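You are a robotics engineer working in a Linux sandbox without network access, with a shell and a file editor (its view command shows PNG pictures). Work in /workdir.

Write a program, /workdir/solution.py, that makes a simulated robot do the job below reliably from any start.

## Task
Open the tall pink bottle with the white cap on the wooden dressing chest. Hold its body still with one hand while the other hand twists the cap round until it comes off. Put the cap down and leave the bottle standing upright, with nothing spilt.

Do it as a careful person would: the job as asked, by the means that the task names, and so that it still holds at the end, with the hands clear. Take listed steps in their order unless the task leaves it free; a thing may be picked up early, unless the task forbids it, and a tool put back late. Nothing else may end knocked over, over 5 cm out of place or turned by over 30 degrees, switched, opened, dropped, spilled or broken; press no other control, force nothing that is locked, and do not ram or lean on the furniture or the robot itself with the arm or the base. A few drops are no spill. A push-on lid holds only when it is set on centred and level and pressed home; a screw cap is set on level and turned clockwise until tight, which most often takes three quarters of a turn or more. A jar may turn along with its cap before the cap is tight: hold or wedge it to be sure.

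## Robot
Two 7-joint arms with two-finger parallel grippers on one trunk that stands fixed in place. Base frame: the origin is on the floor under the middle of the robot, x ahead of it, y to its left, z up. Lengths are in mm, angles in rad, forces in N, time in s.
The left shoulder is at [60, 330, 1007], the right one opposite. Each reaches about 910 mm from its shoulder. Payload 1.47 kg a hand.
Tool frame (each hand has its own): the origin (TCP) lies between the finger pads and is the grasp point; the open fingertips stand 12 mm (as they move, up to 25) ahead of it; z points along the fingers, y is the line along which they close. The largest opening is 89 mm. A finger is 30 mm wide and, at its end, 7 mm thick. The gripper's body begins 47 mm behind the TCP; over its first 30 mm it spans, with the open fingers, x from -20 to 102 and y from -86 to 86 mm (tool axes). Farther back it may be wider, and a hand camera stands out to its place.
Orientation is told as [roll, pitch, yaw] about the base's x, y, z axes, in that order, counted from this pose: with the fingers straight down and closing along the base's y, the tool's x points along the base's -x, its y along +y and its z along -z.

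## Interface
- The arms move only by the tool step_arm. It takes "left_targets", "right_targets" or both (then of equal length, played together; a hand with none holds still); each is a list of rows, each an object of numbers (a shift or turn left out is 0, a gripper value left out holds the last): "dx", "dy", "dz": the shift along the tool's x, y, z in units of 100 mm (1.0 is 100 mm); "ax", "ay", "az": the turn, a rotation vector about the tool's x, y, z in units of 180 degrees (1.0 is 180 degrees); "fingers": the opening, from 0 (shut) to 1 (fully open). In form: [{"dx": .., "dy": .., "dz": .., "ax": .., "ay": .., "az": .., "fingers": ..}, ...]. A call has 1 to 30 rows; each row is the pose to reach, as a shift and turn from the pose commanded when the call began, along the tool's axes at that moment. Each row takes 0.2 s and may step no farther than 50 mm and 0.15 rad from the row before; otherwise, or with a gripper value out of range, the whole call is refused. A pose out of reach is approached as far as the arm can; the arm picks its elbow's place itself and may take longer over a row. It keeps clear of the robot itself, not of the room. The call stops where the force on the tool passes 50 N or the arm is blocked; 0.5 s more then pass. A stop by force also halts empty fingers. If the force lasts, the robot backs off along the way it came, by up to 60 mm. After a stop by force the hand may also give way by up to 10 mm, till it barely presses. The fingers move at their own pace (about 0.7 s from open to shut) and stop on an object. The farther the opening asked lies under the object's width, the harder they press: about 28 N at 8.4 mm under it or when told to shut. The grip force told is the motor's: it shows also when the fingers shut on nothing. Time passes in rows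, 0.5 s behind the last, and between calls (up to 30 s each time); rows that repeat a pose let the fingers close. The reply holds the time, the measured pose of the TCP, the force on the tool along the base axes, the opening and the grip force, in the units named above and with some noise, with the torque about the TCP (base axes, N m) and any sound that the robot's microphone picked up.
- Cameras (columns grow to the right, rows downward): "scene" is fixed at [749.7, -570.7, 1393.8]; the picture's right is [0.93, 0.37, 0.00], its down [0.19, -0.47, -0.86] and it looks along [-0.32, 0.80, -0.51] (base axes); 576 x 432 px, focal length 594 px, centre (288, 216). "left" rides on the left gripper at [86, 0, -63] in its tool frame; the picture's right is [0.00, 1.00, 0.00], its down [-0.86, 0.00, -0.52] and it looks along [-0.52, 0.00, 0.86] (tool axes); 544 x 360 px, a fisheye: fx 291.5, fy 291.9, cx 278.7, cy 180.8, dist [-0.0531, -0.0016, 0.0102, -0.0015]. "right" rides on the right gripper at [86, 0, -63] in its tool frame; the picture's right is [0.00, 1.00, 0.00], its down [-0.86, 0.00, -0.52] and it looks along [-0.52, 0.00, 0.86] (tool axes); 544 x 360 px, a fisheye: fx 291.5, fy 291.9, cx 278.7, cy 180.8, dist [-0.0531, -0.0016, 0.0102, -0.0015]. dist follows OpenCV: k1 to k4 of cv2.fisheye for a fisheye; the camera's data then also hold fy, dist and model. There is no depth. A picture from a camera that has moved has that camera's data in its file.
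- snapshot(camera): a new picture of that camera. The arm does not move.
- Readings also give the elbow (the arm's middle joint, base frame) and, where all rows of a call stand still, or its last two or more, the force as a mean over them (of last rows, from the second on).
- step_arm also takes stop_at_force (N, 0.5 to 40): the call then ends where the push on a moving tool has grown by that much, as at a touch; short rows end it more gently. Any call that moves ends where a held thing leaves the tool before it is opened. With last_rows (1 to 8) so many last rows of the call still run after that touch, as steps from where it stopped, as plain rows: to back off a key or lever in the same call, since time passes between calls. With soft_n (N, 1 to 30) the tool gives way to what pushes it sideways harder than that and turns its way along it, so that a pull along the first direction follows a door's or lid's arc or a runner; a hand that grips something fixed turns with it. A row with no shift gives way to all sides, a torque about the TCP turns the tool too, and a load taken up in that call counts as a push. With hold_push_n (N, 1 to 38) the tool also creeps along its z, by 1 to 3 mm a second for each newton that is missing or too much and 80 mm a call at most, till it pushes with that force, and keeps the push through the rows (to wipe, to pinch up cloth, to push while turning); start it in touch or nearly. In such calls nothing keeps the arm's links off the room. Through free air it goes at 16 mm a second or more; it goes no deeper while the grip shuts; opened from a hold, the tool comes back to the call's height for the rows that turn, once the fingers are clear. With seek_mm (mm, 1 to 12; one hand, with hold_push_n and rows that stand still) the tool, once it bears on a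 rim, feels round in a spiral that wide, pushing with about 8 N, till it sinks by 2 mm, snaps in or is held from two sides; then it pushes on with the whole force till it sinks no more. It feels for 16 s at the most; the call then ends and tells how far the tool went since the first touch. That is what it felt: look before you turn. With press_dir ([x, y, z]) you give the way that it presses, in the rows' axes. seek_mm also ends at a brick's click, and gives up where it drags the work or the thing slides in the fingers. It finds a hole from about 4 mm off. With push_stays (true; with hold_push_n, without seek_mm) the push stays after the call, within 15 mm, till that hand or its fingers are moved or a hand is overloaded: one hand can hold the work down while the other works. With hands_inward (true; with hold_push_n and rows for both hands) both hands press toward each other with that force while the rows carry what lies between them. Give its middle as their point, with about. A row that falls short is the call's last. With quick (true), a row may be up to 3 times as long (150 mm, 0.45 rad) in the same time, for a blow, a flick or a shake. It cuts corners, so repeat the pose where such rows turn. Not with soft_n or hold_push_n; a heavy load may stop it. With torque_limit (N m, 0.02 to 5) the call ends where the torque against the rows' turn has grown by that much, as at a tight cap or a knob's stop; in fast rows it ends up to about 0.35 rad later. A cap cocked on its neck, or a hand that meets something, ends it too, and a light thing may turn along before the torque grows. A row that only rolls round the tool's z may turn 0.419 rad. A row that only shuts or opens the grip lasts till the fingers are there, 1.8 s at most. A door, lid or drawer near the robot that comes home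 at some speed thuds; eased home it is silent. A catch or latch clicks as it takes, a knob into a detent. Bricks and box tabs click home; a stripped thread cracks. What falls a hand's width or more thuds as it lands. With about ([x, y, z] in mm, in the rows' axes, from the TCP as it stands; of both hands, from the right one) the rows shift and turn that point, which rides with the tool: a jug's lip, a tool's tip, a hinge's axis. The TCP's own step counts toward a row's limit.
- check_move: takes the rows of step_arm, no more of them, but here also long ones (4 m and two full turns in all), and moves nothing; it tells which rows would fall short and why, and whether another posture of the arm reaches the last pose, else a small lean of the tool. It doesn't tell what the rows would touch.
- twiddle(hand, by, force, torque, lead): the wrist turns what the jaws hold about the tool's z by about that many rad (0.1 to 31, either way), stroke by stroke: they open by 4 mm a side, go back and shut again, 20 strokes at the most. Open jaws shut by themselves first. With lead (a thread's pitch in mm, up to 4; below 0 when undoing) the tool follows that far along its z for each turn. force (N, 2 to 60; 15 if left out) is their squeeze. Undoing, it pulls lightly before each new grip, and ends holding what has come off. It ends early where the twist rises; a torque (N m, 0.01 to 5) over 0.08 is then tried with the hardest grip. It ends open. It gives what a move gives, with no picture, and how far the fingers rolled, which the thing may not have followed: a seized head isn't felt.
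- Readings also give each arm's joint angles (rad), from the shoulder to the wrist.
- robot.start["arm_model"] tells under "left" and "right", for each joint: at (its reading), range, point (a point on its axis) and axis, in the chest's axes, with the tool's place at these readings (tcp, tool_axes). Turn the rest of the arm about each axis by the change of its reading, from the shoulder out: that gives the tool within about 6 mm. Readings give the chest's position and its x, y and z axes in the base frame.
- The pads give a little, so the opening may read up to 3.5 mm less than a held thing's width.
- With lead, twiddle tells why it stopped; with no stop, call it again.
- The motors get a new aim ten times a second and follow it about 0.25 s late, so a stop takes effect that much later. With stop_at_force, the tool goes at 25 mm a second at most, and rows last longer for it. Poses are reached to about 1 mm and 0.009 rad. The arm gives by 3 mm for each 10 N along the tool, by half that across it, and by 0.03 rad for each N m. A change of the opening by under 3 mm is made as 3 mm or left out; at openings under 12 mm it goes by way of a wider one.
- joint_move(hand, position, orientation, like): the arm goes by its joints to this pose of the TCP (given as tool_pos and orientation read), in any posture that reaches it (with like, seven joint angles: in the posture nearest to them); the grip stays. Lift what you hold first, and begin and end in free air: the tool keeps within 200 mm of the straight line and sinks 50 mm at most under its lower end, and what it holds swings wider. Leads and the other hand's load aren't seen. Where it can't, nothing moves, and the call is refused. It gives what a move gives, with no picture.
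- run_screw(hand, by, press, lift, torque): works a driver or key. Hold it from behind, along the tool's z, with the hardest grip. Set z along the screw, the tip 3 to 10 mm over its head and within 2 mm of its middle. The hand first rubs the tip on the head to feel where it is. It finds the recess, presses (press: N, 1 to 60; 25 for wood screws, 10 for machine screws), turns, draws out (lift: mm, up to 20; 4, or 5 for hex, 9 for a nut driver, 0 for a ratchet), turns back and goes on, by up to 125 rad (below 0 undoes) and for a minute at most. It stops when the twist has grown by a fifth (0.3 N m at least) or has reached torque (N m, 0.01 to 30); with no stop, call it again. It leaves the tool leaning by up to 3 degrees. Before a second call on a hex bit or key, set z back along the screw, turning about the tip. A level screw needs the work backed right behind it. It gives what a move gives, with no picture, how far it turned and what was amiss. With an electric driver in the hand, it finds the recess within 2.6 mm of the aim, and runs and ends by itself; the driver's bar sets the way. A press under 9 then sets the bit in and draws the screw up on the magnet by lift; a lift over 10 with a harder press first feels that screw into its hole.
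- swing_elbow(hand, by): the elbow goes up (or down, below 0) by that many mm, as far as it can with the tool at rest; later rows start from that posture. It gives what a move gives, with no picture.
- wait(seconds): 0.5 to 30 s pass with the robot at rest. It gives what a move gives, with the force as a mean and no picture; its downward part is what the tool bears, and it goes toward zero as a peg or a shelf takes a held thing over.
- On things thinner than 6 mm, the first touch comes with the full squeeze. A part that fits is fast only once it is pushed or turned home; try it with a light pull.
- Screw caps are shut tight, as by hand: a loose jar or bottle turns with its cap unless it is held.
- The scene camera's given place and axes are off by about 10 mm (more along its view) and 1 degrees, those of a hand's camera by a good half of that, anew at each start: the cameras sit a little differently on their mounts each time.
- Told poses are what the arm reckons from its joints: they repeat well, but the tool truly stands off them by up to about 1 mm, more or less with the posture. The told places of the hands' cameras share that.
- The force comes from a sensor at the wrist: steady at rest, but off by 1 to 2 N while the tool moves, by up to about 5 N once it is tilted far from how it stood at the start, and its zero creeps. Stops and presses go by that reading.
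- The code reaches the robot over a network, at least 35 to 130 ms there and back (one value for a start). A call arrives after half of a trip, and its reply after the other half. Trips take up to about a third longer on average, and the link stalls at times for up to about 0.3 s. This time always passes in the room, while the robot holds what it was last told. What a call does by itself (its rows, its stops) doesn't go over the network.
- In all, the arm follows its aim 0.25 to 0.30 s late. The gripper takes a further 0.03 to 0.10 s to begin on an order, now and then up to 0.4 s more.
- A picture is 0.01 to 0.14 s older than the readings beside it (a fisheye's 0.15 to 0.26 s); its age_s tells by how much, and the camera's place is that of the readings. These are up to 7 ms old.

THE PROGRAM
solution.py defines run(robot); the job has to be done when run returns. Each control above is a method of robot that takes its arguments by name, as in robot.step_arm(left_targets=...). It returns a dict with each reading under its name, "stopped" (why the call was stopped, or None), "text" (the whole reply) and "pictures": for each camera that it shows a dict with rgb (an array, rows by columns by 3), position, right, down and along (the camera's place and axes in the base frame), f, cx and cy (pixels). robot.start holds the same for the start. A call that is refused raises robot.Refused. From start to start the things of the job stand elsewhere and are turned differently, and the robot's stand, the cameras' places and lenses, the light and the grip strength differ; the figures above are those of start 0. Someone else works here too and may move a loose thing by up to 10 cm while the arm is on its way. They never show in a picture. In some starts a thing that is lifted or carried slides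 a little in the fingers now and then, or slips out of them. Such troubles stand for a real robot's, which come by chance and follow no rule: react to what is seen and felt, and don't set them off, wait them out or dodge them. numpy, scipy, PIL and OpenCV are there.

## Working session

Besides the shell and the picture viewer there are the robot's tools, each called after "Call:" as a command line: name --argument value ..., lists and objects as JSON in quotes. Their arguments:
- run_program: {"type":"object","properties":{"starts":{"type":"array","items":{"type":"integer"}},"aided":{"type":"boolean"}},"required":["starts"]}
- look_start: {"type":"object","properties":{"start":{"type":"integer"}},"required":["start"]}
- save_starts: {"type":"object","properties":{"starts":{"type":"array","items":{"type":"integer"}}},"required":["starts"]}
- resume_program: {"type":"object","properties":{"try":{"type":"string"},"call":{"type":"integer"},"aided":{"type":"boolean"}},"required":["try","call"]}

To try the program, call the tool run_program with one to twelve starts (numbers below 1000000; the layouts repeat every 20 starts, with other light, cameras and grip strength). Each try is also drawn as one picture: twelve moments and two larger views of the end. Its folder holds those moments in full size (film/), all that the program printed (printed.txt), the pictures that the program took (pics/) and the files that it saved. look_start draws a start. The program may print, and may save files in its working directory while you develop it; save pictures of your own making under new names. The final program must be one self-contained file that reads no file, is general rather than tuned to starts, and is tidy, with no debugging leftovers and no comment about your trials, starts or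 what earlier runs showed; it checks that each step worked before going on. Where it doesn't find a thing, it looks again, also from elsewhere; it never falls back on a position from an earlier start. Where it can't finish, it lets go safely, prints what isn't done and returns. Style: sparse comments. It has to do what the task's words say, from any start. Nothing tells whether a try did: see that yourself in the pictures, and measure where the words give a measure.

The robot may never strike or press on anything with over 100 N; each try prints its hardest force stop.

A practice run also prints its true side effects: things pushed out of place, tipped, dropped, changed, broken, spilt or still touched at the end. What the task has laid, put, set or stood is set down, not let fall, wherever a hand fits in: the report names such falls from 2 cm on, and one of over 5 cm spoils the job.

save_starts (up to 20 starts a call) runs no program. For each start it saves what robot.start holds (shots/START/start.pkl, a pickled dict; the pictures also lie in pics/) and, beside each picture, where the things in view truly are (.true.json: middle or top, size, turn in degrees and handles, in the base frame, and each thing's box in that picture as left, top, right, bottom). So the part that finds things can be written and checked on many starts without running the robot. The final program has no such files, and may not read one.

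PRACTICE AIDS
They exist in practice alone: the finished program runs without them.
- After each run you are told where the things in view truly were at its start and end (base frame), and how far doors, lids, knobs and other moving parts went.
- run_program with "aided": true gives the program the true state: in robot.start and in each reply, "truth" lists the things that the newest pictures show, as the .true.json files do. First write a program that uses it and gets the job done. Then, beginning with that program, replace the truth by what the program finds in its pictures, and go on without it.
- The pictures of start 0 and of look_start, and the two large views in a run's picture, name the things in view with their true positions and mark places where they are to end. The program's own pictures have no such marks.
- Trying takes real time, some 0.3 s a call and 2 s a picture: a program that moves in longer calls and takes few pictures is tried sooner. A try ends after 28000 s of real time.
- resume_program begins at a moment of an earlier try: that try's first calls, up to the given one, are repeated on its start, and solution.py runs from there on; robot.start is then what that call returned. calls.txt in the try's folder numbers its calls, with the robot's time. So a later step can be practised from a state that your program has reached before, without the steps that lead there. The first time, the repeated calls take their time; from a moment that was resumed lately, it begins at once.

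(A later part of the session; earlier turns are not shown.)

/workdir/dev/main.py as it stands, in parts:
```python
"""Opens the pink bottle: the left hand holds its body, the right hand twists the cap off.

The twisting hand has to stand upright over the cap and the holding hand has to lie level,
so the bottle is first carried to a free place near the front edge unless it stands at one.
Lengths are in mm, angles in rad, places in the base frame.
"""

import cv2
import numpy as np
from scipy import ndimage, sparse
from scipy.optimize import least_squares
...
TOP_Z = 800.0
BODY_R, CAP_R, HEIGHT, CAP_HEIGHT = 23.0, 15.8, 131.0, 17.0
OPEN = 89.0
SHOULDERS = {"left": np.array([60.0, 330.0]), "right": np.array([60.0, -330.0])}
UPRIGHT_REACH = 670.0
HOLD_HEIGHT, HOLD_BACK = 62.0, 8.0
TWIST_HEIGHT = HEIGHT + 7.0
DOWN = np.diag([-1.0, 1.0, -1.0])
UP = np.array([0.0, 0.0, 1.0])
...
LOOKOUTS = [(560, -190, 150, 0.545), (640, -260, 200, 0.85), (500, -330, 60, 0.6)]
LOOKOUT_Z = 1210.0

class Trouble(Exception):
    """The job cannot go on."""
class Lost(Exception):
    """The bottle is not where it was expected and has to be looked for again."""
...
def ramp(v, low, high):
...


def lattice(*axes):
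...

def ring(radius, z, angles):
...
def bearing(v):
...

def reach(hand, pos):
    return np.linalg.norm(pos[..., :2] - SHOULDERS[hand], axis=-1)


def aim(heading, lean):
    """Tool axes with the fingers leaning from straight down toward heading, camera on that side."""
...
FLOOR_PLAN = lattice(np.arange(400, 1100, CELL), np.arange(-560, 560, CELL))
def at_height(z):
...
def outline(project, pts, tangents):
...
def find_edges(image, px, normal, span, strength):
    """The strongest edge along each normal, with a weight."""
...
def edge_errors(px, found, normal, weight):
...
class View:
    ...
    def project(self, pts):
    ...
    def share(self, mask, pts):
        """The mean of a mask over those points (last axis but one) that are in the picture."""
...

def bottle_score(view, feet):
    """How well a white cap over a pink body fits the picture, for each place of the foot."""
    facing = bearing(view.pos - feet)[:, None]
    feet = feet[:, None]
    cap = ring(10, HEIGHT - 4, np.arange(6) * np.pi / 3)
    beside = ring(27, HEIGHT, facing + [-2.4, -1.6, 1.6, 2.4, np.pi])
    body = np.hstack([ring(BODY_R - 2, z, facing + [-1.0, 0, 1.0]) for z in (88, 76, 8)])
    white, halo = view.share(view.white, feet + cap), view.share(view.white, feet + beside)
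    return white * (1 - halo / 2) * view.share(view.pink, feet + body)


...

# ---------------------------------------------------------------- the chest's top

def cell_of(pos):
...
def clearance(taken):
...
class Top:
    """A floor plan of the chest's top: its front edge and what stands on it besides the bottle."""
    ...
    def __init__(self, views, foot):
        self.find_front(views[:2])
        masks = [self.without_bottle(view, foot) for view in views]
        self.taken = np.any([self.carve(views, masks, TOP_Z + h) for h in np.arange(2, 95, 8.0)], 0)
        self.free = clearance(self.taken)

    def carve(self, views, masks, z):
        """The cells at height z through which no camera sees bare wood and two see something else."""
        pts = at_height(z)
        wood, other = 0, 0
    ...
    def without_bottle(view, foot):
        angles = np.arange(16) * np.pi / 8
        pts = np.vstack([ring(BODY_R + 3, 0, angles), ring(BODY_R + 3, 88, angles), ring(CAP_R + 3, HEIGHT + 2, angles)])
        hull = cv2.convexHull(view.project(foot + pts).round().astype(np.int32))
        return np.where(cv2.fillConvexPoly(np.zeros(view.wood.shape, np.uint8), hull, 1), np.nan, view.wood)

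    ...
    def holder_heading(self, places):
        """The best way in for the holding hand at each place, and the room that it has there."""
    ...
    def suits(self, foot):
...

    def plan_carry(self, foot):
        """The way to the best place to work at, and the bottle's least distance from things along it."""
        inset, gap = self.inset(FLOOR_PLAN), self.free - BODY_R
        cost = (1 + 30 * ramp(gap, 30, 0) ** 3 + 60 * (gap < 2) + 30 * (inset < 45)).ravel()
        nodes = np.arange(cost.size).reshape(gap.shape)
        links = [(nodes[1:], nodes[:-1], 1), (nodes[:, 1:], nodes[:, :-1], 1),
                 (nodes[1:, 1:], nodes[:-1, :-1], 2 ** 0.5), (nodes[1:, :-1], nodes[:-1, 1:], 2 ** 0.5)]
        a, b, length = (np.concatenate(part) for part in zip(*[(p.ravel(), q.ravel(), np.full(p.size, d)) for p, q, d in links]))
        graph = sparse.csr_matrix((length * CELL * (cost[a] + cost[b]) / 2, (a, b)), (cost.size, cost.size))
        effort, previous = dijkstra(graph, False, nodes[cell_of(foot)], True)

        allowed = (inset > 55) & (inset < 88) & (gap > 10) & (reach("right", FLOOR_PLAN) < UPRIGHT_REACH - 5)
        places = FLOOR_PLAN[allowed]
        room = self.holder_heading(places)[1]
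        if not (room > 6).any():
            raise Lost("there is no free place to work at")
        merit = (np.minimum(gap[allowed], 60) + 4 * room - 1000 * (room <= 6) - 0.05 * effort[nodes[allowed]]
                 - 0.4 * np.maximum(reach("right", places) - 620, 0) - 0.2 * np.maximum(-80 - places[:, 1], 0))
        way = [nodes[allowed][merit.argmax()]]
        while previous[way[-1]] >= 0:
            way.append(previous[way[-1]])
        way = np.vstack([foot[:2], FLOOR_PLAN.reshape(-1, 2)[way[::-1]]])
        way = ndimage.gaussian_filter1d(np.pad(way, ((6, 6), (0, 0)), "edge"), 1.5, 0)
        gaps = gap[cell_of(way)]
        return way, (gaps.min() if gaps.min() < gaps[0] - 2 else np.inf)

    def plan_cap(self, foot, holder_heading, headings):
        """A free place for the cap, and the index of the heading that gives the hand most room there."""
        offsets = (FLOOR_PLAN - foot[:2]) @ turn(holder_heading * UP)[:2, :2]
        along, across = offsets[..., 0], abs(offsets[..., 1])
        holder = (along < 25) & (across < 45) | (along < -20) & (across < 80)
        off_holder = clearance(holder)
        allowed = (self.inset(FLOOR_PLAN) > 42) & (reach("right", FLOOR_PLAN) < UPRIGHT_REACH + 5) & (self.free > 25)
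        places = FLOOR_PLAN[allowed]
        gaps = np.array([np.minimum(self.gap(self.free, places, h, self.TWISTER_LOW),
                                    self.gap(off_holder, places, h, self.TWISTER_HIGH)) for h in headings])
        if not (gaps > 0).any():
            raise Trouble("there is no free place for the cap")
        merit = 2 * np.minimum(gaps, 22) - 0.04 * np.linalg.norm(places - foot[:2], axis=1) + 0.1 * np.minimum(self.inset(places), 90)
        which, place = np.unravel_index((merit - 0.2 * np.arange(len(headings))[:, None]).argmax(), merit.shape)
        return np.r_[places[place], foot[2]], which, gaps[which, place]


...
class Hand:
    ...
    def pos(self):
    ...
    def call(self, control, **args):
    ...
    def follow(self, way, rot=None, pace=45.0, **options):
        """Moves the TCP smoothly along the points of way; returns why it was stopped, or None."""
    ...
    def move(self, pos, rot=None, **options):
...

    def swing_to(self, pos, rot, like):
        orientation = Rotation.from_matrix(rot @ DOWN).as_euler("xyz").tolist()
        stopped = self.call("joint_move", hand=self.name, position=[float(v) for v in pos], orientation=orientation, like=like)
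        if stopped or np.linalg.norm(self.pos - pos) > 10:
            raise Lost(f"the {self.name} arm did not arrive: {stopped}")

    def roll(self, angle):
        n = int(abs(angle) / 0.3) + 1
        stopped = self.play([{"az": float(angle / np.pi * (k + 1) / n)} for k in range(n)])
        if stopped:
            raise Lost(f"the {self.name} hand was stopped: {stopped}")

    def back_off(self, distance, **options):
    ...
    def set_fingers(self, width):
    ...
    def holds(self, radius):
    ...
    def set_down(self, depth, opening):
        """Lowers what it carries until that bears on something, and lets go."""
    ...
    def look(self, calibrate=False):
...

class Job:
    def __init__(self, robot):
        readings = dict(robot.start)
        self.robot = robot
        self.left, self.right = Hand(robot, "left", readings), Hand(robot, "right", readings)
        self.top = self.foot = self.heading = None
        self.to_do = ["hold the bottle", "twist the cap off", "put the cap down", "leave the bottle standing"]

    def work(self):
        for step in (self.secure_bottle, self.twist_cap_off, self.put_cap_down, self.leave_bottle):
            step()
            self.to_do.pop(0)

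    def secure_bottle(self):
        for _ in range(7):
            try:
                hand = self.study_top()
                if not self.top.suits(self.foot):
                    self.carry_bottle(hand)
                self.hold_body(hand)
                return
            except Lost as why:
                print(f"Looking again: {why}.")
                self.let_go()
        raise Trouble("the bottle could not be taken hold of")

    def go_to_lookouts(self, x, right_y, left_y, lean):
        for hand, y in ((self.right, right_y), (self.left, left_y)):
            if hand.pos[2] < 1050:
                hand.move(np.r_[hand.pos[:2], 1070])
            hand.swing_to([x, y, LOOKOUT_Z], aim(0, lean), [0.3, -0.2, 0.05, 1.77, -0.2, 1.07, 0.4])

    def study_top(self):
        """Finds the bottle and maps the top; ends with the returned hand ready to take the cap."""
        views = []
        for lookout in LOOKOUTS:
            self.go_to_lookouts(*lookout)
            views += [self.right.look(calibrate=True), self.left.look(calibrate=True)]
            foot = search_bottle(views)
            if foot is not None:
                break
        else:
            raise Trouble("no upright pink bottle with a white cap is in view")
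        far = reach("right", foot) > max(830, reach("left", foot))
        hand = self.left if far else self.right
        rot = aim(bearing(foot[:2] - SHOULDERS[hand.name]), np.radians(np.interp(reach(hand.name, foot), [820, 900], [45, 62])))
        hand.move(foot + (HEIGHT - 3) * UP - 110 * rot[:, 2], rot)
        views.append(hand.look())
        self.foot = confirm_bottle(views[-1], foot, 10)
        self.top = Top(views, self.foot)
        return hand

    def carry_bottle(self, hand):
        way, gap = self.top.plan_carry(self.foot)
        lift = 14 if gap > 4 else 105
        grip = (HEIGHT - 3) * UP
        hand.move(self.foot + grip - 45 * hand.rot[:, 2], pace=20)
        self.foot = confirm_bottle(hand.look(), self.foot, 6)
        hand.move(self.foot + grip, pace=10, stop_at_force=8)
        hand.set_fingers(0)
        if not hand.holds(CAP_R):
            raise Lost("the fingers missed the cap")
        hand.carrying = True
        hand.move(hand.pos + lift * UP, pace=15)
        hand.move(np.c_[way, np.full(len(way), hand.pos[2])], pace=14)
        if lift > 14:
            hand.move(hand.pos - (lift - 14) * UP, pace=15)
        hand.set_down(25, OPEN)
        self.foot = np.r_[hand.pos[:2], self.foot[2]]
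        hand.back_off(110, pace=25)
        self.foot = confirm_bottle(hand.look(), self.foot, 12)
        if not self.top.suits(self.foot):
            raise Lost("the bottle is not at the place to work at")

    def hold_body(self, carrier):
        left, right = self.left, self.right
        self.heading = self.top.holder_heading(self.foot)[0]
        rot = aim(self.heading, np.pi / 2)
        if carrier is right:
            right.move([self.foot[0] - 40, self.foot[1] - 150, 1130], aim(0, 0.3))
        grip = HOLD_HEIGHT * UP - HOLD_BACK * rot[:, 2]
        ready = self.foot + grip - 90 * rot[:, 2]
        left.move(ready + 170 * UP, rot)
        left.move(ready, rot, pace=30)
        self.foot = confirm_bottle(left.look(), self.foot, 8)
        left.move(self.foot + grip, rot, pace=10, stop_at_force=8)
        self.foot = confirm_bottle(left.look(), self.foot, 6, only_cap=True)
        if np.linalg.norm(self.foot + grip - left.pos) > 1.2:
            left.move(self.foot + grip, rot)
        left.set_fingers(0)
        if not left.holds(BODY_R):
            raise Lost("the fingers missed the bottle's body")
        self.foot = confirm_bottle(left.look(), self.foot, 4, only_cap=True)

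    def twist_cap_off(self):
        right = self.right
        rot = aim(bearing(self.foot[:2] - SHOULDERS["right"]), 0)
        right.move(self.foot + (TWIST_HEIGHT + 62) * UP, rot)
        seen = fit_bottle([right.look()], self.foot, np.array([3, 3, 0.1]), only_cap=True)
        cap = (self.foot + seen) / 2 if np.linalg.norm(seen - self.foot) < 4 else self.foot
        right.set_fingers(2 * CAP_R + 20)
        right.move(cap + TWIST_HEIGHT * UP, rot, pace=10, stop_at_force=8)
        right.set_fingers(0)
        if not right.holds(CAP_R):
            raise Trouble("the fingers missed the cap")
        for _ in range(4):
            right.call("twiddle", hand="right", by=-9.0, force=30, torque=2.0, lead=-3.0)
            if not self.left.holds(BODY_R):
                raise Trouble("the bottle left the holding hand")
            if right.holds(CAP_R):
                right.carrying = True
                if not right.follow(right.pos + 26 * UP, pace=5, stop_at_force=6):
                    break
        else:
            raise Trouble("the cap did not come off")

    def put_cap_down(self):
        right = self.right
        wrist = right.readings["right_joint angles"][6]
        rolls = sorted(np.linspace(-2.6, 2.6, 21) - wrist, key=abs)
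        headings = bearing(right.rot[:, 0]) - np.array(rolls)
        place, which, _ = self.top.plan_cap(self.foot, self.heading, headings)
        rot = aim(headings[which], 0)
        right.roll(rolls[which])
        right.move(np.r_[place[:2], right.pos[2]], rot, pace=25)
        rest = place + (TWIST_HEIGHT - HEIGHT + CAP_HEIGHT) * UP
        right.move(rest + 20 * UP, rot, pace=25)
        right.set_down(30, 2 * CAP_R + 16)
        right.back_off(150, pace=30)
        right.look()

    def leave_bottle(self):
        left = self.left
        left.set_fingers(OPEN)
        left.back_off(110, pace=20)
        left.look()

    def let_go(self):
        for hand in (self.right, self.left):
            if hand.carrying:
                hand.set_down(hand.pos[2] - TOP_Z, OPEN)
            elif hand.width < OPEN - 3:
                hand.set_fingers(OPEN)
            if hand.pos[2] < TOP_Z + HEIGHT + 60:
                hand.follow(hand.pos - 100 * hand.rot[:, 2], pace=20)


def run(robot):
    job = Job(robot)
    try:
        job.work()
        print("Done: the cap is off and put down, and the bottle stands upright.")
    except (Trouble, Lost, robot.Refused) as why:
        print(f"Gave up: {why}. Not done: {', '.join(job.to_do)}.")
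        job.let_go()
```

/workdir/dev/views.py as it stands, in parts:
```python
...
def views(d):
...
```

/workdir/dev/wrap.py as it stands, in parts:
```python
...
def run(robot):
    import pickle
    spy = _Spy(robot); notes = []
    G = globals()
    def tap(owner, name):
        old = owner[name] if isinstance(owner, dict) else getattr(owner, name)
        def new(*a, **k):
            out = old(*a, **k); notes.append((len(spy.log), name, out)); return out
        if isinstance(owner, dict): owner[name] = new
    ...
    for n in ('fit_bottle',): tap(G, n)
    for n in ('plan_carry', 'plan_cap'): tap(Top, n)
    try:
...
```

View /workdir/pics/a.png

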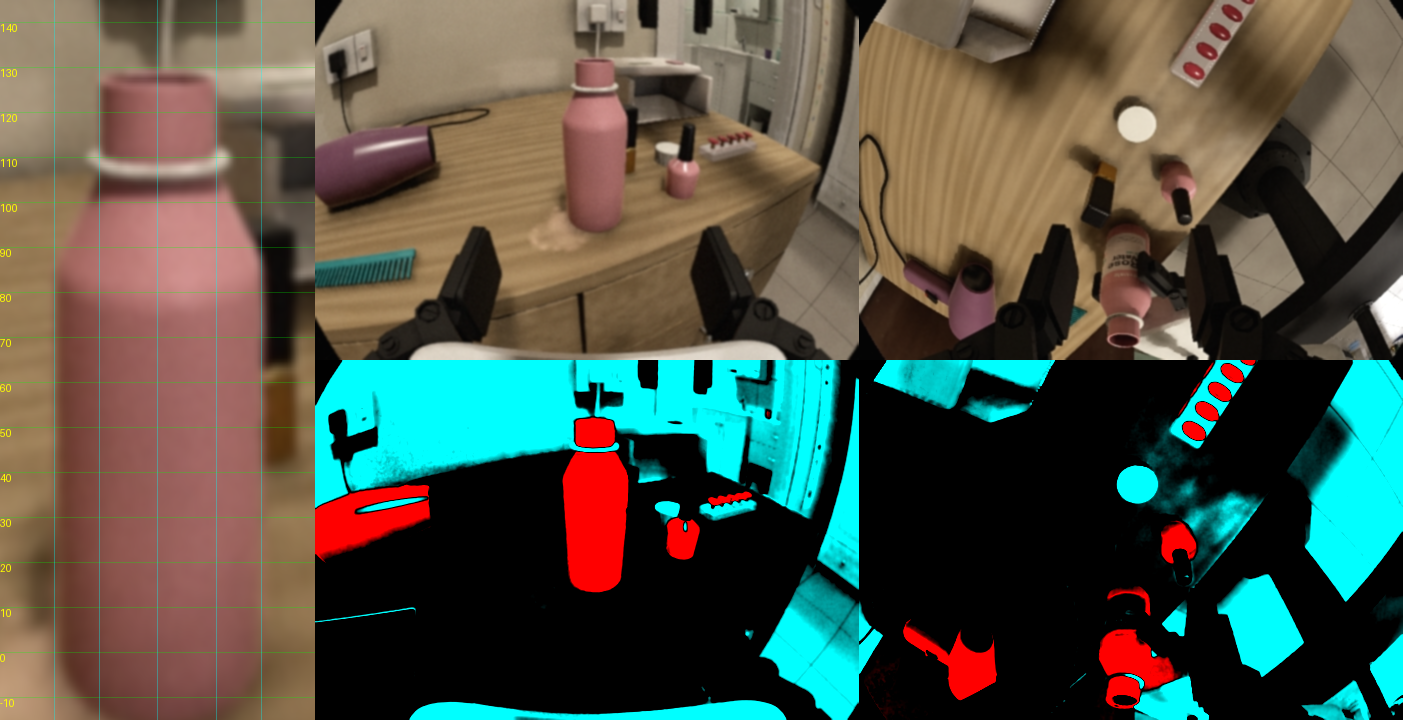

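```bash
cd /workdir/dev; cp main.py main_v1.py; python3 - <<'EOF'
s=open('main.py').read()
def rep(a,b):
    global s
    assert s.count(a)==1,a
    s=s.replace(a,b)
def between(a,b,new):
    global s
    i=s.index(a);j=s.index(b,i);s=s[:i]+new+s[j:]
between('"""Opens','import cv2','''"""Opens the pink bottle: the left hand holds its body, the right hand twists the cap off.

The twisting hand has to stand upright over the cap and the holding hand has to lie level, which
both can only near the front edge. A bottle that stands elsewhere is carried there and back.
Lengths are in mm, angles in rad, places in the base frame.
"""

from collections import namedtuple

''')
between('BODY_R, CAP_R','OPEN = 89','''BODY_R, CAP_HEIGHT = 23.0, 17.0

# The bottle's upper end, with heights over its foot, and where a leaning hand takes it.
Head = namedtuple("Head", "radius low top grip_height grip_back")
CAP = Head(15.8, 114.0, 130.5, 128.0, 0.0)
NECK = Head(12.8, 111.0, 128.0, 137.5, 3.0)

''')
rep("TWIST_HEIGHT = HEIGHT + 7.0","TWIST_HEIGHT = 138.0")
between('def bottle_score(','# ---------------------------------------------------------------- the chest','''def bottle_score(view, feet, head):
    """How well the upright bottle with this head fits the picture, for each place of its foot."""
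    facing = bearing(view.pos - feet)[:, None]
    feet = feet[:, None]
    body = np.hstack([ring(BODY_R - 2, z, facing + [-1.0, 0, 1.0]) for z in (88, 76, 8)])
    if head is CAP:
        core = view.share(view.white, feet + ring(10, CAP.top - 4, np.arange(6) * np.pi / 3))
        halo = view.share(view.white, feet + ring(27, CAP.top, facing + [-2.4, -1.6, 1.6, 2.4, np.pi])) / 2
    else:
        core = view.share(view.pink, feet + ring(11, NECK.top - 3, facing + np.linspace(-1.4, 1.4, 5)))
        beside = np.hstack([ring(r, z, facing + [-1.6, 1.6]) for r, z in ((33, 20), (33, 70), (30, NECK.top))])
        halo = view.share(view.pink, feet + beside)
    return core * (1 - halo) * view.share(view.pink, feet + body)


def bottle_contour(view, foot, head):
    dist, facing = np.hypot(*(view.pos - foot)[:2]), bearing(view.pos - foot)
    upper, lower = np.arccos(np.minimum([head.radius / dist, BODY_R / dist], 1))
    far = facing + np.linspace(upper, 2 * np.pi - upper, 20)
    pts, tangents = [ring(head.radius, head.top, far)], [ring(1, 0, far + np.pi / 2)]
    if dist > 2 * BODY_R:
        near = facing + 0.8 * np.linspace(-lower, lower, 8)
        pts.append(ring(BODY_R, 5, near))
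        tangents.append(ring(1, 0, near + np.pi / 2))
        for side in (-1, 1):
            pts.append(ring(head.radius, np.linspace(116, head.top - 2, 4), facing + side * upper))
            pts.append(ring(BODY_R, np.linspace(10, 80, 10), facing + side * lower))
            tangents.append(np.tile(UP, (14, 1)))
    return np.vstack(pts), np.vstack(tangents)


def fit_bottle(views, guess, head, spread, only_head=False):
    """The place of the foot at which the bottle's contour lies on the pictures' edges."""
    foot = guess
    for span in (7, 5, 3, 2, 2):
        seen = []
        for view in views:
            pts, tangents = bottle_contour(view, foot, head)
            use = pts[:, 2] > (head.low if only_head else 0)
            px, normal = outline(view.project, foot + pts[use], tangents[use])
            edges = find_edges(view.rgb, px, normal, span, lambda d: np.linalg.norm(d, axis=-1) / 30)
            seen.append((view, pts[use], edges))

        def misfit(f):
            return np.concatenate([edge_errors(v.project(f + pts), *e) for v, pts, e in seen] + [(f - guess) / spread])

        foot = least_squares(misfit, foot, max_nfev=10).x
    return foot


def search_bottle(views, head, near=None):
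    feet = at_height(TOP_Z).reshape(-1, 3)
    if near is not None:
        feet = feet[apart(feet, near) < 150]
    score = sum(bottle_score(view, feet, head) for view in views)
    if score.max() < 0.55:
        return None
    foot = feet[score.argmax()]
    return fit_bottle([v for v in views if bottle_score(v, foot[None], head)[0] > 0.1], foot, head, np.array([10, 10, 1.0]))


def confirm_bottle(view, guess, head, within, only_head=False):
    """The foot's exact place from a close view; raises Lost if it is not near the guess."""
    steps = np.arange(-within, within + 0.1, 1.0)
    shifts = lattice(steps, steps, [0.0]).reshape(-1, 3)
    score = bottle_score(view, guess + shifts, head)
    if score.max() < 0.3:
        raise Lost("the bottle is not where it was")
    good = shifts[score > 0.85 * score.max()]
    return fit_bottle([view], guess + good[np.linalg.norm(good, axis=1).argmin()], head, np.array([3, 3, 1.0]), only_head)


''')
rep('''def reach(hand, pos):
    return np.linalg.norm(pos[..., :2] - SHOULDERS[hand], axis=-1)
''','''def apart(a, b):
    return np.linalg.norm(a[..., :2] - b[..., :2], axis=-1)


def reach(hand, pos):
    return apart(pos, SHOULDERS[hand])
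''')
rep("ring(CAP_R + 3, HEIGHT + 2, angles)","ring(CAP.radius + 3, CAP.top + 2, angles)")
rep('''        self.free = clearance(self.taken)

''','''        self.free = clearance(self.taken)
        self.foot = foot
        self.effort, self.previous = self.explore()

''')
between('    def plan_carry(','    def plan_cap(','''    def explore(self):
        """For each cell, the effort of carrying the bottle there, and the cell before it on that way."""
        gap = self.free - BODY_R
        cost = (1 + 30 * ramp(gap, 30, 0) ** 3 + 60 * (gap < 2) + 30 * (self.inset(FLOOR_PLAN) < 45)).ravel()
        nodes = np.arange(cost.size).reshape(gap.shape)
        pairs = [(nodes[1:], nodes[:-1]), (nodes[:, 1:], nodes[:, :-1]),
                 (nodes[1:, 1:], nodes[:-1, :-1]), (nodes[1:, :-1], nodes[:-1, 1:])]
        a, b = (np.concatenate([ends.ravel() for ends in side]) for side in zip(*pairs))
        length = apart(FLOOR_PLAN.reshape(-1, 2)[a], FLOOR_PLAN.reshape(-1, 2)[b])
        graph = sparse.csr_matrix((length * (cost[a] + cost[b]) / 2, (a, b)), (cost.size, cost.size))
        effort, previous = dijkstra(graph, False, nodes[cell_of(self.foot)], True)
        return effort.reshape(gap.shape), previous

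    def way_to(self, goal):
        """A smooth way for the bottle, and whether it is free all along."""
        nodes = [np.ravel_multi_index(cell_of(goal), self.free.shape)]
        while self.previous[nodes[-1]] >= 0:
            nodes.append(self.previous[nodes[-1]])
        way = np.vstack([self.foot[:2], FLOOR_PLAN.reshape(-1, 2)[nodes[::-1]], goal[:2]])
        way = ndimage.gaussian_filter1d(np.pad(way, ((6, 6), (0, 0)), "edge"), 1.5, 0)
        gaps = self.free[cell_of(way)] - BODY_R
        return way, gaps.min() > min(4, gaps[0] - 2, gaps[-1] - 2)

    def work_place(self):
        inset, gap = self.inset(FLOOR_PLAN), self.free - BODY_R
        allowed = (inset > 55) & (inset < 88) & (gap > 10) & (reach("right", FLOOR_PLAN) < UPRIGHT_REACH - 5)
        places = FLOOR_PLAN[allowed]
        room = self.holder_heading(places)[1]
        if not (room > 6).any():
            raise Lost("there is no free place to work at")
        merit = (np.minimum(gap[allowed], 60) + 4 * room - 1000 * (room <= 6) - 0.05 * self.effort[allowed]
                 - 0.4 * np.maximum(reach("right", places) - 620, 0) - 0.2 * np.maximum(-80 - places[:, 1], 0))
        return places[merit.argmax()]

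''')
rep("def plan_cap(self, foot, holder_heading, headings):","def cap_place(self, foot, holder_heading, headings, way_home):")
rep('''        places = FLOOR_PLAN[allowed]
        gaps = np.array([np.minimum(self.gap(self.free, places, h, self.TWISTER_LOW),''','''        places = FLOOR_PLAN[allowed]
        places = places[apart(places[:, None], way_home).min(1) > BODY_R + CAP.radius + 20]
        gaps = np.array([np.minimum(self.gap(self.free, places, h, self.TWISTER_LOW),''')
rep("0.04 * np.linalg.norm(places - foot[:2], axis=1)","0.04 * apart(places, foot)")
rep(", which, gaps[which, place]",", which")
between('    def swing_to(','    def roll(','''    def swing_to(self, pos, rot, posture):
        """Rises clear of the things, then goes to the pose in about the given posture."""
        if self.pos[2] < CLEAR_Z - 10:
            self.move(np.r_[self.pos[:2], CLEAR_Z])
        orientation = Rotation.from_matrix(rot @ DOWN).as_euler("xyz").tolist()
        try:
            self.call("joint_move", hand=self.name, position=np.array(pos, float).tolist(), orientation=orientation, like=posture)
        except self.robot.Refused as why:
            print(f"The {self.name} arm keeps its posture: {why}")
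        if np.linalg.norm(self.pos - pos) > 10:
            self.move(pos, rot)

''')
rep("LOOKOUT_Z = 1210.0","LOOKOUT_Z, CLEAR_Z = 1210.0, 1050.0\nLOOKOUT_POSTURE = [0.3, -0.2, 0.05, 1.77, -0.2, 1.07, 0.4]")
between('class Job:','def run(robot):','''class Job:
    def __init__(self, robot):
        readings = dict(robot.start)
        self.left, self.right = Hand(robot, "left", readings), Hand(robot, "right", readings)
        self.head = CAP
        self.views = self.top = self.foot = self.home = self.way_home = self.heading = None
        self.to_do = ["hold the bottle", "twist the cap off", "put the cap down", "leave the bottle standing in its place"]

    def work(self):
        self.persist(self.secure_bottle)
        self.to_do.pop(0)
        self.twist_cap_off()
        self.to_do.pop(0)
        self.put_cap_down()
        self.to_do.pop(0)
        self.release_body()
        self.persist(self.return_bottle)

    def persist(self, step):
        for _ in range(7):
            try:
                return step()
            except Lost as why:
                print(f"Looking again: {why}.")
                self.let_go()
        raise Trouble("it failed too often")

    def secure_bottle(self):
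        self.find_bottle()
        hand = self.face_bottle(self.foot)
        if not self.top.suits(self.foot):
            self.carry_bottle(hand, self.top.work_place())
            if not self.top.suits(self.foot):
                raise Lost("the bottle is not at the place to work at")
        self.hold_body(hand)

    def return_bottle(self):
        self.find_bottle()
        if apart(self.foot, self.home) > 15:
            self.carry_bottle(self.face_bottle(self.home), self.home)
        if apart(self.foot, self.home) > 15:
            raise Lost("the bottle is not back in its place")

    def find_bottle(self):
        self.views = []
        for x, right_y, left_y, lean in LOOKOUTS:
            self.right.swing_to([x, right_y, LOOKOUT_Z], aim(0, lean), LOOKOUT_POSTURE)
            self.left.swing_to([x, left_y, LOOKOUT_Z], aim(0, lean), LOOKOUT_POSTURE)
            self.views += [self.right.look(calibrate=True), self.left.look(calibrate=True)]
            foot = search_bottle(self.views, self.head, None if self.head is CAP else self.foot)
            if foot is not None:
                self.foot = foot
                return
        raise Trouble("no upright pink bottle is in view")

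    def face_bottle(self, far_place):
        """Brings a hand that also reaches far_place before the bottle's head, and maps the top."""
        hand = self.left if reach("right", far_place) > max(830, reach("left", far_place)) else self.right
        lean = np.radians(np.interp(reach(hand.name, far_place), [820, 900], [45, 62]))
        rot = aim(bearing(far_place[:2] - SHOULDERS[hand.name]), lean)
        hand.move(self.foot + self.head.grip_height * UP - 110 * rot[:, 2], rot)
        self.views.append(hand.look())
        self.foot = confirm_bottle(self.views[-1], self.foot, self.head, 10)
        self.top = Top(self.views, self.foot)
        return hand

    def carry_bottle(self, hand, goal):
        way, free = self.top.way_to(goal)
        lift = 14 if free else 105
        grip = self.head.grip_height * UP - self.head.grip_back * ring(1, 0, bearing(hand.rot[:, 2]))
        hand.move(self.foot + grip - 45 * hand.rot[:, 2], pace=20)
        self.foot = confirm_bottle(hand.look(), self.foot, self.head, 6)
        hand.move(self.foot + grip, pace=10, stop_at_force=8)
        hand.set_fingers(0)
        if not hand.holds(self.head.radius):
            raise Lost("the fingers missed the bottle's head")
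        if self.home is None:
            self.home = self.foot
        hand.carrying = True
        try:
            hand.move(hand.pos + lift * UP, pace=15)
            hand.move(np.c_[way + grip[:2], np.full(len(way), hand.pos[2])], pace=14)
            if not free:
                hand.move(hand.pos - (lift - 14) * UP, pace=15)
            hand.set_down(25, OPEN)
        finally:
            self.foot = np.r_[(hand.pos - grip)[:2], self.foot[2]]
        hand.back_off(110, pace=25)
        self.foot = confirm_bottle(hand.look(), self.foot, self.head, 12)

    def hold_body(self, carrier):
        left, right = self.left, self.right
        aside = bearing(self.foot[:2] - SHOULDERS["right"]) - 0.4
        right.swing_to(np.r_[SHOULDERS["right"], 0] + ring(600, 1080, aside), aim(aside, 0), [aside, 0.6, 0, 1, 0, 1.5, 0])
        if carrier is left:
            left.swing_to([LOOKOUTS[0][0], LOOKOUTS[0][2], LOOKOUT_Z], aim(0, LOOKOUTS[0][3]), LOOKOUT_POSTURE)
        self.heading = self.top.holder_heading(self.foot)[0]
        rot = aim(self.heading, np.pi / 2)
        grip = HOLD_HEIGHT * UP - HOLD_BACK * rot[:, 2]
        ready = self.foot + grip - 90 * rot[:, 2]
        left.move(ready + 170 * UP, rot)
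        left.move(ready, rot, pace=30)
        self.foot = confirm_bottle(left.look(), self.foot, CAP, 8)
        left.move(self.foot + grip, rot, pace=10, stop_at_force=8)
        self.foot = confirm_bottle(left.look(), self.foot, CAP, 6, only_head=True)
        if np.linalg.norm(self.foot + grip - left.pos) > 1.5:
            left.move(self.foot + grip, rot)
        left.set_fingers(0)
        if not left.holds(BODY_R):
            raise Lost("the fingers missed the bottle's body")
        self.foot = confirm_bottle(left.look(), self.foot, CAP, 4, only_head=True)
        if self.home is None:
            self.home = self.foot

    def twist_cap_off(self):
        right = self.right
        rot = aim(bearing(self.foot[:2] - SHOULDERS["right"]), 0)
        right.move(self.foot + (TWIST_HEIGHT + 62) * UP, rot)
        seen = fit_bottle([right.look()], self.foot, CAP, np.array([3, 3, 0.1]), only_head=True)
        foot = (self.foot + seen) / 2 if apart(seen, self.foot) < 4 else self.foot
        right.set_fingers(2 * CAP.radius + 20)
        right.move(foot + TWIST_HEIGHT * UP, rot, pace=10, stop_at_force=8)
        right.set_fingers(0)
        if not right.holds(CAP.radius):
            raise Trouble("the fingers missed the cap")
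        for _ in range(4):
            right.call("twiddle", hand="right", by=-9.0, force=30, torque=2.0, lead=-3.0)
            if not self.left.holds(BODY_R):
                raise Trouble("the bottle left the holding hand")
            if right.holds(CAP.radius):
                right.carrying = True
                if not right.follow(right.pos + 26 * UP, pace=5, stop_at_force=6):
                    break
        else:
            raise Trouble("the cap did not come off")
        self.head = NECK

    def put_cap_down(self):
        right = self.right
        rolls = sorted(np.linspace(-2.6, 2.6, 21) - right.readings["right_joint angles"][6], key=abs)
        headings = bearing(right.rot[:, 0]) - np.array(rolls)
        way_home = np.vstack([self.top.way_to(self.foot)[0], self.top.way_to(self.home)[0]])
        place, which = self.top.cap_place(self.foot, self.heading, headings, way_home)
        rot = aim(headings[which], 0)
        right.roll(rolls[which])
        right.move(np.r_[place[:2], right.pos[2]], rot, pace=25)
        right.move(place + (TWIST_HEIGHT - CAP.low + 20) * UP, rot, pace=25)
        right.set_down(30, 2 * CAP.radius + 16)
        right.back_off(150, pace=30)
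        right.look()
        right.set_fingers(OPEN)

    def release_body(self):
        self.left.set_fingers(OPEN)
        self.left.back_off(110, pace=20)

    def let_go(self):
        for hand in (self.right, self.left):
            if hand.carrying and hand.width > 15:
                hand.set_down(hand.pos[2] - TOP_Z, hand.width + 16)
            hand.carrying = False
            if hand.pos[2] < TOP_Z + 190:
                hand.set_fingers(OPEN if hand is self.left else hand.width + 16)
                hand.follow(hand.pos - 100 * hand.rot[:, 2], pace=20)
            if hand.width < OPEN - 3:
                hand.set_fingers(OPEN)


''')
rep('and the bottle stands upright.','and the bottle stands upright in its place.')
open('main.py','w').write(s)
EOF
sed -i "s/('plan_carry', 'plan_cap')/('way_to', 'cap_place')/" wrap.py; sed -i "s/plan_cap/cap_place/" show.py
python3 -c "
from views import *
V=views('005_start49')
print(confirm_bottle(V[52],np.array([640,-10,800.]),NECK,8))
f=search_bottle([V[4],V[6]],CAP);t=Top([V[4],V[6],V[9]],f);print(f,t.work_place(),t.way_to(t.work_place())[1])
"; cat main.py wrap.py > ../solution.py
```

```text
[642.9 -12.  799.1]
[809.2 -66.7 796.4] [644. -12.] True
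```

Call:
run_program --starts '[60,48,51,55]' --aided true

```text
start 60: the program ran to its end; ended at 255 s after 163 calls; force stops 0; side effects: rose water was pushed out of place; picture: runs/006_start60/film.png
truly, at the start (base frame, mm): rose water bottle middle [730.0, 28.0, 864.0], turned 105.0 degrees; comb middle [548.0, 225.0, 802.0], turned -95.0 degrees; rose water bottle cap middle [730.0, 28.0, 923.0], turned 105.0 degrees; stand of gel nail tips middle [588.0, -235.0, 812.0], turned -90.0 degrees; laundry door lever middle [331.0, 558.0, 1021.0], turned to -0.0 degrees (shut 0.0, open 40.0); hair dryer middle [740.0, 210.0, 840.0], turned -90.0 degrees
truly, at the end (base frame, mm): rose water bottle middle [570.0, 20.0, 864.0], turned 105.0 degrees; rose water bottle cap middle [661.0, -51.0, 808.0], turned 88.0 degrees; stand of gel nail tips middle [588.0, -235.0, 812.0], turned -90.0 degrees; comb middle [548.0, 225.0, 802.0], turned -95.0 degrees; hair dryer middle [740.0, 210.0, 840.0], turned -90.0 degrees; nail polish bottle middle [804.0, -105.0, 835.0], turned -90.0 degrees; dressing chest right top drawer middle [671.0, -167.0, 678.0], slid to 0.0 (shut 0.0, open 351.0); nail curing lamp start button middle [773.0, -280.0, 890.0], slid to -0.0 (shut 0.0, open 3.0); lipstick middle [864.0, -75.0, 836.0], turned -90.0 degrees; hair dryer switch middle [763.0, 250.0, 845.0], turned to -11.0 degrees (shut -11.0, open 11.0); nail curing lamp middle [788.0, -235.0, 844.0], turned -90.0 degrees; dressing chest left top drawer middle [671.0, 217.0, 678.0], slid to 0.0 (shut 0.0, open 351.0)
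truly, parts that move: laundry door lever turns from 0 (shut) to 40 (open) degrees: -0 at the start, -0 to -0 on the way, -0 at the end; nail curing lamp start button slides from 0 (shut) to 3 (open) mm: -0 at the start, -0 to -0 on the way, -0 at the end; hair dryer switch turns from -11 (shut) to 11 (open) degrees: -11 at the start, -11 to -11 on the way, -11 at the end; dressing chest right top drawer slides from 0 (shut) to 351 (open) mm: 0 at the start, 0 to 0 on the way, 0 at the end; dressing chest left top drawer slides from 0 (shut) to 351 (open) mm: 0 at the start, 0 to 0 on the way, 0 at the end; nail curing lamp wall switch turns from -11 (shut) to 11 (open) degrees: 11 at the start, 11 to 11 on the way, 11 at the end; hair dryer wall switch turns from -11 (shut) to 11 (open) degrees: 11 at the start, 11 to 11 on the way, 11 at the end; dressing chest left third drawer slides from 0 (shut) to 351 (open) mm: 0 at the start, 0 to 0 on the way, 0 at the end
Looking again: the right hand was stopped: it fell short.
Looking again: the fingers missed the bottle's head.
Looking again: the fingers missed the bottle's head.
Looking again: the fingers missed the bottle's head.
Looking again: the fingers missed the bottle's head.
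Looking again: the fingers missed the bottle's head.
Looking again: the fingers missed the bottle's head.
Gave up: it failed too often. Not done: leave the bottle standing in its place.

start 48: the program ran to its end; ended at 134 s after 75 calls; force stops 0; side effects: rose water was pushed out of place; picture: runs/006_start48/film.png
truly, at the start (base frame, mm): rose water bottle middle [742.0, -63.0, 864.0], turned 124.0 degrees; comb middle [548.0, 225.0, 802.0], turned -95.0 degrees; nail polish bottle middle [628.0, -37.0, 835.0], turned -90.0 degrees; stand of gel nail tips middle [588.0, -235.0, 812.0], turned -90.0 degrees; lipstick middle [688.0, -7.0, 836.0], turned -90.0 degrees; hair dryer middle [740.0, 210.0, 840.0], turned -90.0 degrees; laundry door lever middle [331.0, 558.0, 1021.0], turned to -0.0 degrees (shut 0.0, open 40.0); rose water bottle cap middle [742.0, -63.0, 923.0], turned 124.0 degrees
truly, at the end (base frame, mm): rose water bottle middle [543.0, -89.0, 864.0], turned 123.0 degrees; lipstick middle [688.0, -7.0, 836.0], turned -90.0 degrees; rose water bottle cap middle [615.0, 49.0, 808.0], turned 16.0 degrees; nail polish bottle middle [628.0, -37.0, 835.0], turned -90.0 degrees; hair dryer middle [740.0, 210.0, 840.0], turned -90.0 degrees; comb middle [548.0, 225.0, 802.0], turned -95.0 degrees; hair dryer switch middle [763.0, 250.0, 845.0], turned to -11.0 degrees (shut -11.0, open 11.0); stand of gel nail tips middle [588.0, -235.0, 812.0], turned -90.0 degrees; nail curing lamp middle [788.0, -235.0, 844.0], turned -90.0 degrees; nail curing lamp start button middle [773.0, -280.0, 890.0], slid to -0.0 (shut 0.0, open 3.0); hair dryer cord middle [922.0, 206.0, 819.0]; dressing chest right top drawer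 middle [671.0, -167.0, 678.0], slid to 0.0 (shut 0.0, open 351.0); hair dryer wall switch middle [967.0, 292.0, 980.0], turned to 11.0 degrees (shut -11.0, open 11.0); nail curing lamp plug middle [969.0, -215.0, 980.0], turned -90.0 degrees
truly, parts that move: laundry door lever turns from 0 (shut) to 40 (open) degrees: -0 at the start, -0 to -0 on the way, -0 at the end; nail curing lamp start button slides from 0 (shut) to 3 (open) mm: -0 at the start, -0 to -0 on the way, -0 at the end; hair dryer switch turns from -11 (shut) to 11 (open) degrees: -11 at the start, -11 to -11 on the way, -11 at the end; dressing chest right top drawer slides from 0 (shut) to 351 (open) mm: 0 at the start, 0 to 0 on the way, 0 at the end; nail curing lamp wall switch turns from -11 (shut) to 11 (open) degrees: 11 at the start, 11 to 11 on the way, 11 at the end; dressing chest right third drawer slides from 0 (shut) to 351 (open) mm: 0 at the start, 0 to 0 on the way, 0 at the end; hair dryer wall switch turns from -11 (shut) to 11 (open) degrees: 11 at the start, 11 to 11 on the way, 11 at the end; dressing chest left top drawer slides from 0 (shut) to 351 (open) mm: 0 at the start, 0 to 0 on the way, 0 at the end
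Looking again: the right hand was stopped: it fell short.
Looking again: the right hand was stopped: it fell short.
Looking again: the right hand was stopped: it fell short.
Looking again: the right hand was stopped: it fell short.
Looking again: the right hand was stopped: it fell short.
Looking again: the right hand was stopped: it fell short.
Looking again: the right hand was stopped: it fell short.
Gave up: it failed too often. Not done: leave the bottle standing in its place.

start 51: the program ran to its end; ended at 78 s after 69 calls; force stops 0; side effects: none; picture: runs/006_start51/film.png
truly, at the start (base frame, mm): rose water bottle middle [685.0, -76.0, 864.0], turned 8.0 degrees; comb middle [598.0, 175.0, 802.0], turned -95.0 degrees; rose water bottle cap middle [685.0, -76.0, 923.0], turned 8.0 degrees; laundry door lever middle [381.0, 508.0, 1021.0], turned to -0.0 degrees (shut 0.0, open 40.0); nail polish bottle middle [618.0, -155.0, 835.0], turned -90.0 degrees
truly, at the end (base frame, mm): rose water bottle middle [685.0, -76.0, 864.0], turned 8.0 degrees; rose water bottle cap middle [685.0, -76.0, 923.0], turned 8.0 degrees; lipstick middle [678.0, -125.0, 836.0], turned -90.0 degrees; nail polish bottle middle [618.0, -155.0, 835.0], turned -90.0 degrees; stand of gel nail tips middle [638.0, -285.0, 812.0], turned -90.0 degrees; nail curing lamp start button middle [823.0, -330.0, 890.0], slid to -0.0 (shut 0.0, open 3.0); nail curing lamp middle [838.0, -285.0, 844.0], turned -90.0 degrees; comb middle [598.0, 175.0, 802.0], turned -95.0 degrees; hair dryer middle [791.0, 160.0, 840.0], turned -90.0 degrees; dressing chest right top drawer middle [721.0, -217.0, 678.0], slid to 0.0 (shut 0.0, open 351.0); hair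 dryer switch middle [813.0, 200.0, 845.0], turned to -11.0 degrees (shut -11.0, open 11.0); nail curing lamp plug middle [1019.0, -265.0, 980.0], turned -90.0 degrees; laundry door middle [669.0, 518.0, 999.0], turned to 92.0 degrees (shut 0.0, open 100.0); dressing chest left top drawer middle [721.0, 167.0, 678.0], slid to 0.0 (shut 0.0, open 351.0); nail curing lamp cord middle [985.0, -278.0, 846.0]; laundry door lever middle [381.0, 508.0, 1021.0], turned to -0.0 degrees (shut 0.0, open 40.0)
truly, parts that move: laundry door lever turns from 0 (shut) to 40 (open) degrees: -0 at the start, -0 to -0 on the way, -0 at the end; nail curing lamp start button slides from 0 (shut) to 3 (open) mm: -0 at the start, -0 to -0 on the way, -0 at the end; laundry door turns from 0 (shut) to 100 (open) degrees: 92 at the start, 92 to 92 on the way, 92 at the end; hair dryer switch turns from -11 (shut) to 11 (open) degrees: -11 at the start, -11 to -11 on the way, -11 at the end; dressing chest right top drawer slides from 0 (shut) to 351 (open) mm: 0 at the start, 0 to 0 on the way, 0 at the end; dressing chest left top drawer slides from 0 (shut) to 351 (open) mm: 0 at the start, 0 to 0 on the way, 0 at the end
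Looking again: there is no free place to work at.
Looking again: there is no free place to work at.
Looking again: there is no free place to work at.
Looking again: there is no free place to work at.
Looking again: there is no free place to work at.
Looking again: there is no free place to work at.
Looking again: there is no free place to work at.
Gave up: it failed too often. Not done: hold the bottle, twist the cap off, put the cap down, leave the bottle standing in its place.

start 55: the program ran to its end; ended at 172 s after 97 calls; force stops 0; side effects: none; picture: runs/006_start55/film.png
truly, at the start (base frame, mm): rose water bottle middle [701.0, 147.0, 864.0], turned -3.0 degrees; laundry door lever middle [431.0, 558.0, 1021.0], turned to -0.0 degrees (shut 0.0, open 40.0); rose water bottle cap middle [701.0, 147.0, 923.0], turned -3.0 degrees; laundry door middle [719.0, 568.0, 999.0], turned to 92.0 degrees (shut 0.0, open 100.0); comb middle [648.0, 225.0, 802.0], turned -95.0 degrees; stand of gel nail tips middle [688.0, -235.0, 812.0], turned -90.0 degrees
truly, at the end (base frame, mm): rose water bottle middle [693.0, 135.0, 864.0], turned 6.0 degrees; comb middle [648.0, 225.0, 802.0], turned -95.0 degrees; hair dryer middle [841.0, 210.0, 840.0], turned -90.0 degrees; nail polish bottle middle [767.0, -105.0, 835.0], turned -90.0 degrees; lipstick middle [827.0, -75.0, 836.0], turned -90.0 degrees; hair dryer switch middle [863.0, 250.0, 845.0], turned to -11.0 degrees (shut -11.0, open 11.0); dressing chest left top drawer middle [771.0, 217.0, 678.0], slid to 0.0 (shut 0.0, open 351.0); stand of gel nail tips middle [688.0, -235.0, 812.0], turned -90.0 degrees; rose water bottle cap middle [634.0, -248.0, 808.0],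 turned -21.0 degrees
truly, parts that move: laundry door lever turns from 0 (shut) to 40 (open) degrees: -0 at the start, -0 to -0 on the way, -0 at the end; laundry door turns from 0 (shut) to 100 (open) degrees: 92 at the start, 92 to 92 on the way, 92 at the end; hair dryer switch turns from -11 (shut) to 11 (open) degrees: -11 at the start, -11 to -11 on the way, -11 at the end; dressing chest left top drawer slides from 0 (shut) to 351 (open) mm: 0 at the start, 0 to 0 on the way, 0 at the end; dressing chest right top drawer slides from 0 (shut) to 351 (open) mm: 0 at the start, 0 to 0 on the way, 0 at the end; hair dryer wall switch turns from -11 (shut) to 11 (open) degrees: 11 at the start, 11 to 11 on the way, 11 at the end; dressing chest left third drawer slides from 0 (shut) to 351 (open) mm: 0 at the start, 0 to 0 on the way, 0 at the end; nail curing lamp start button slides from 0 (shut) to 3 (open) mm: -0 at the start, -0 to -0 on the way, -0 at the end
Looking again: the bottle is not where it was.
Done: the cap is off and put down, and the bottle stands upright in its place.
```

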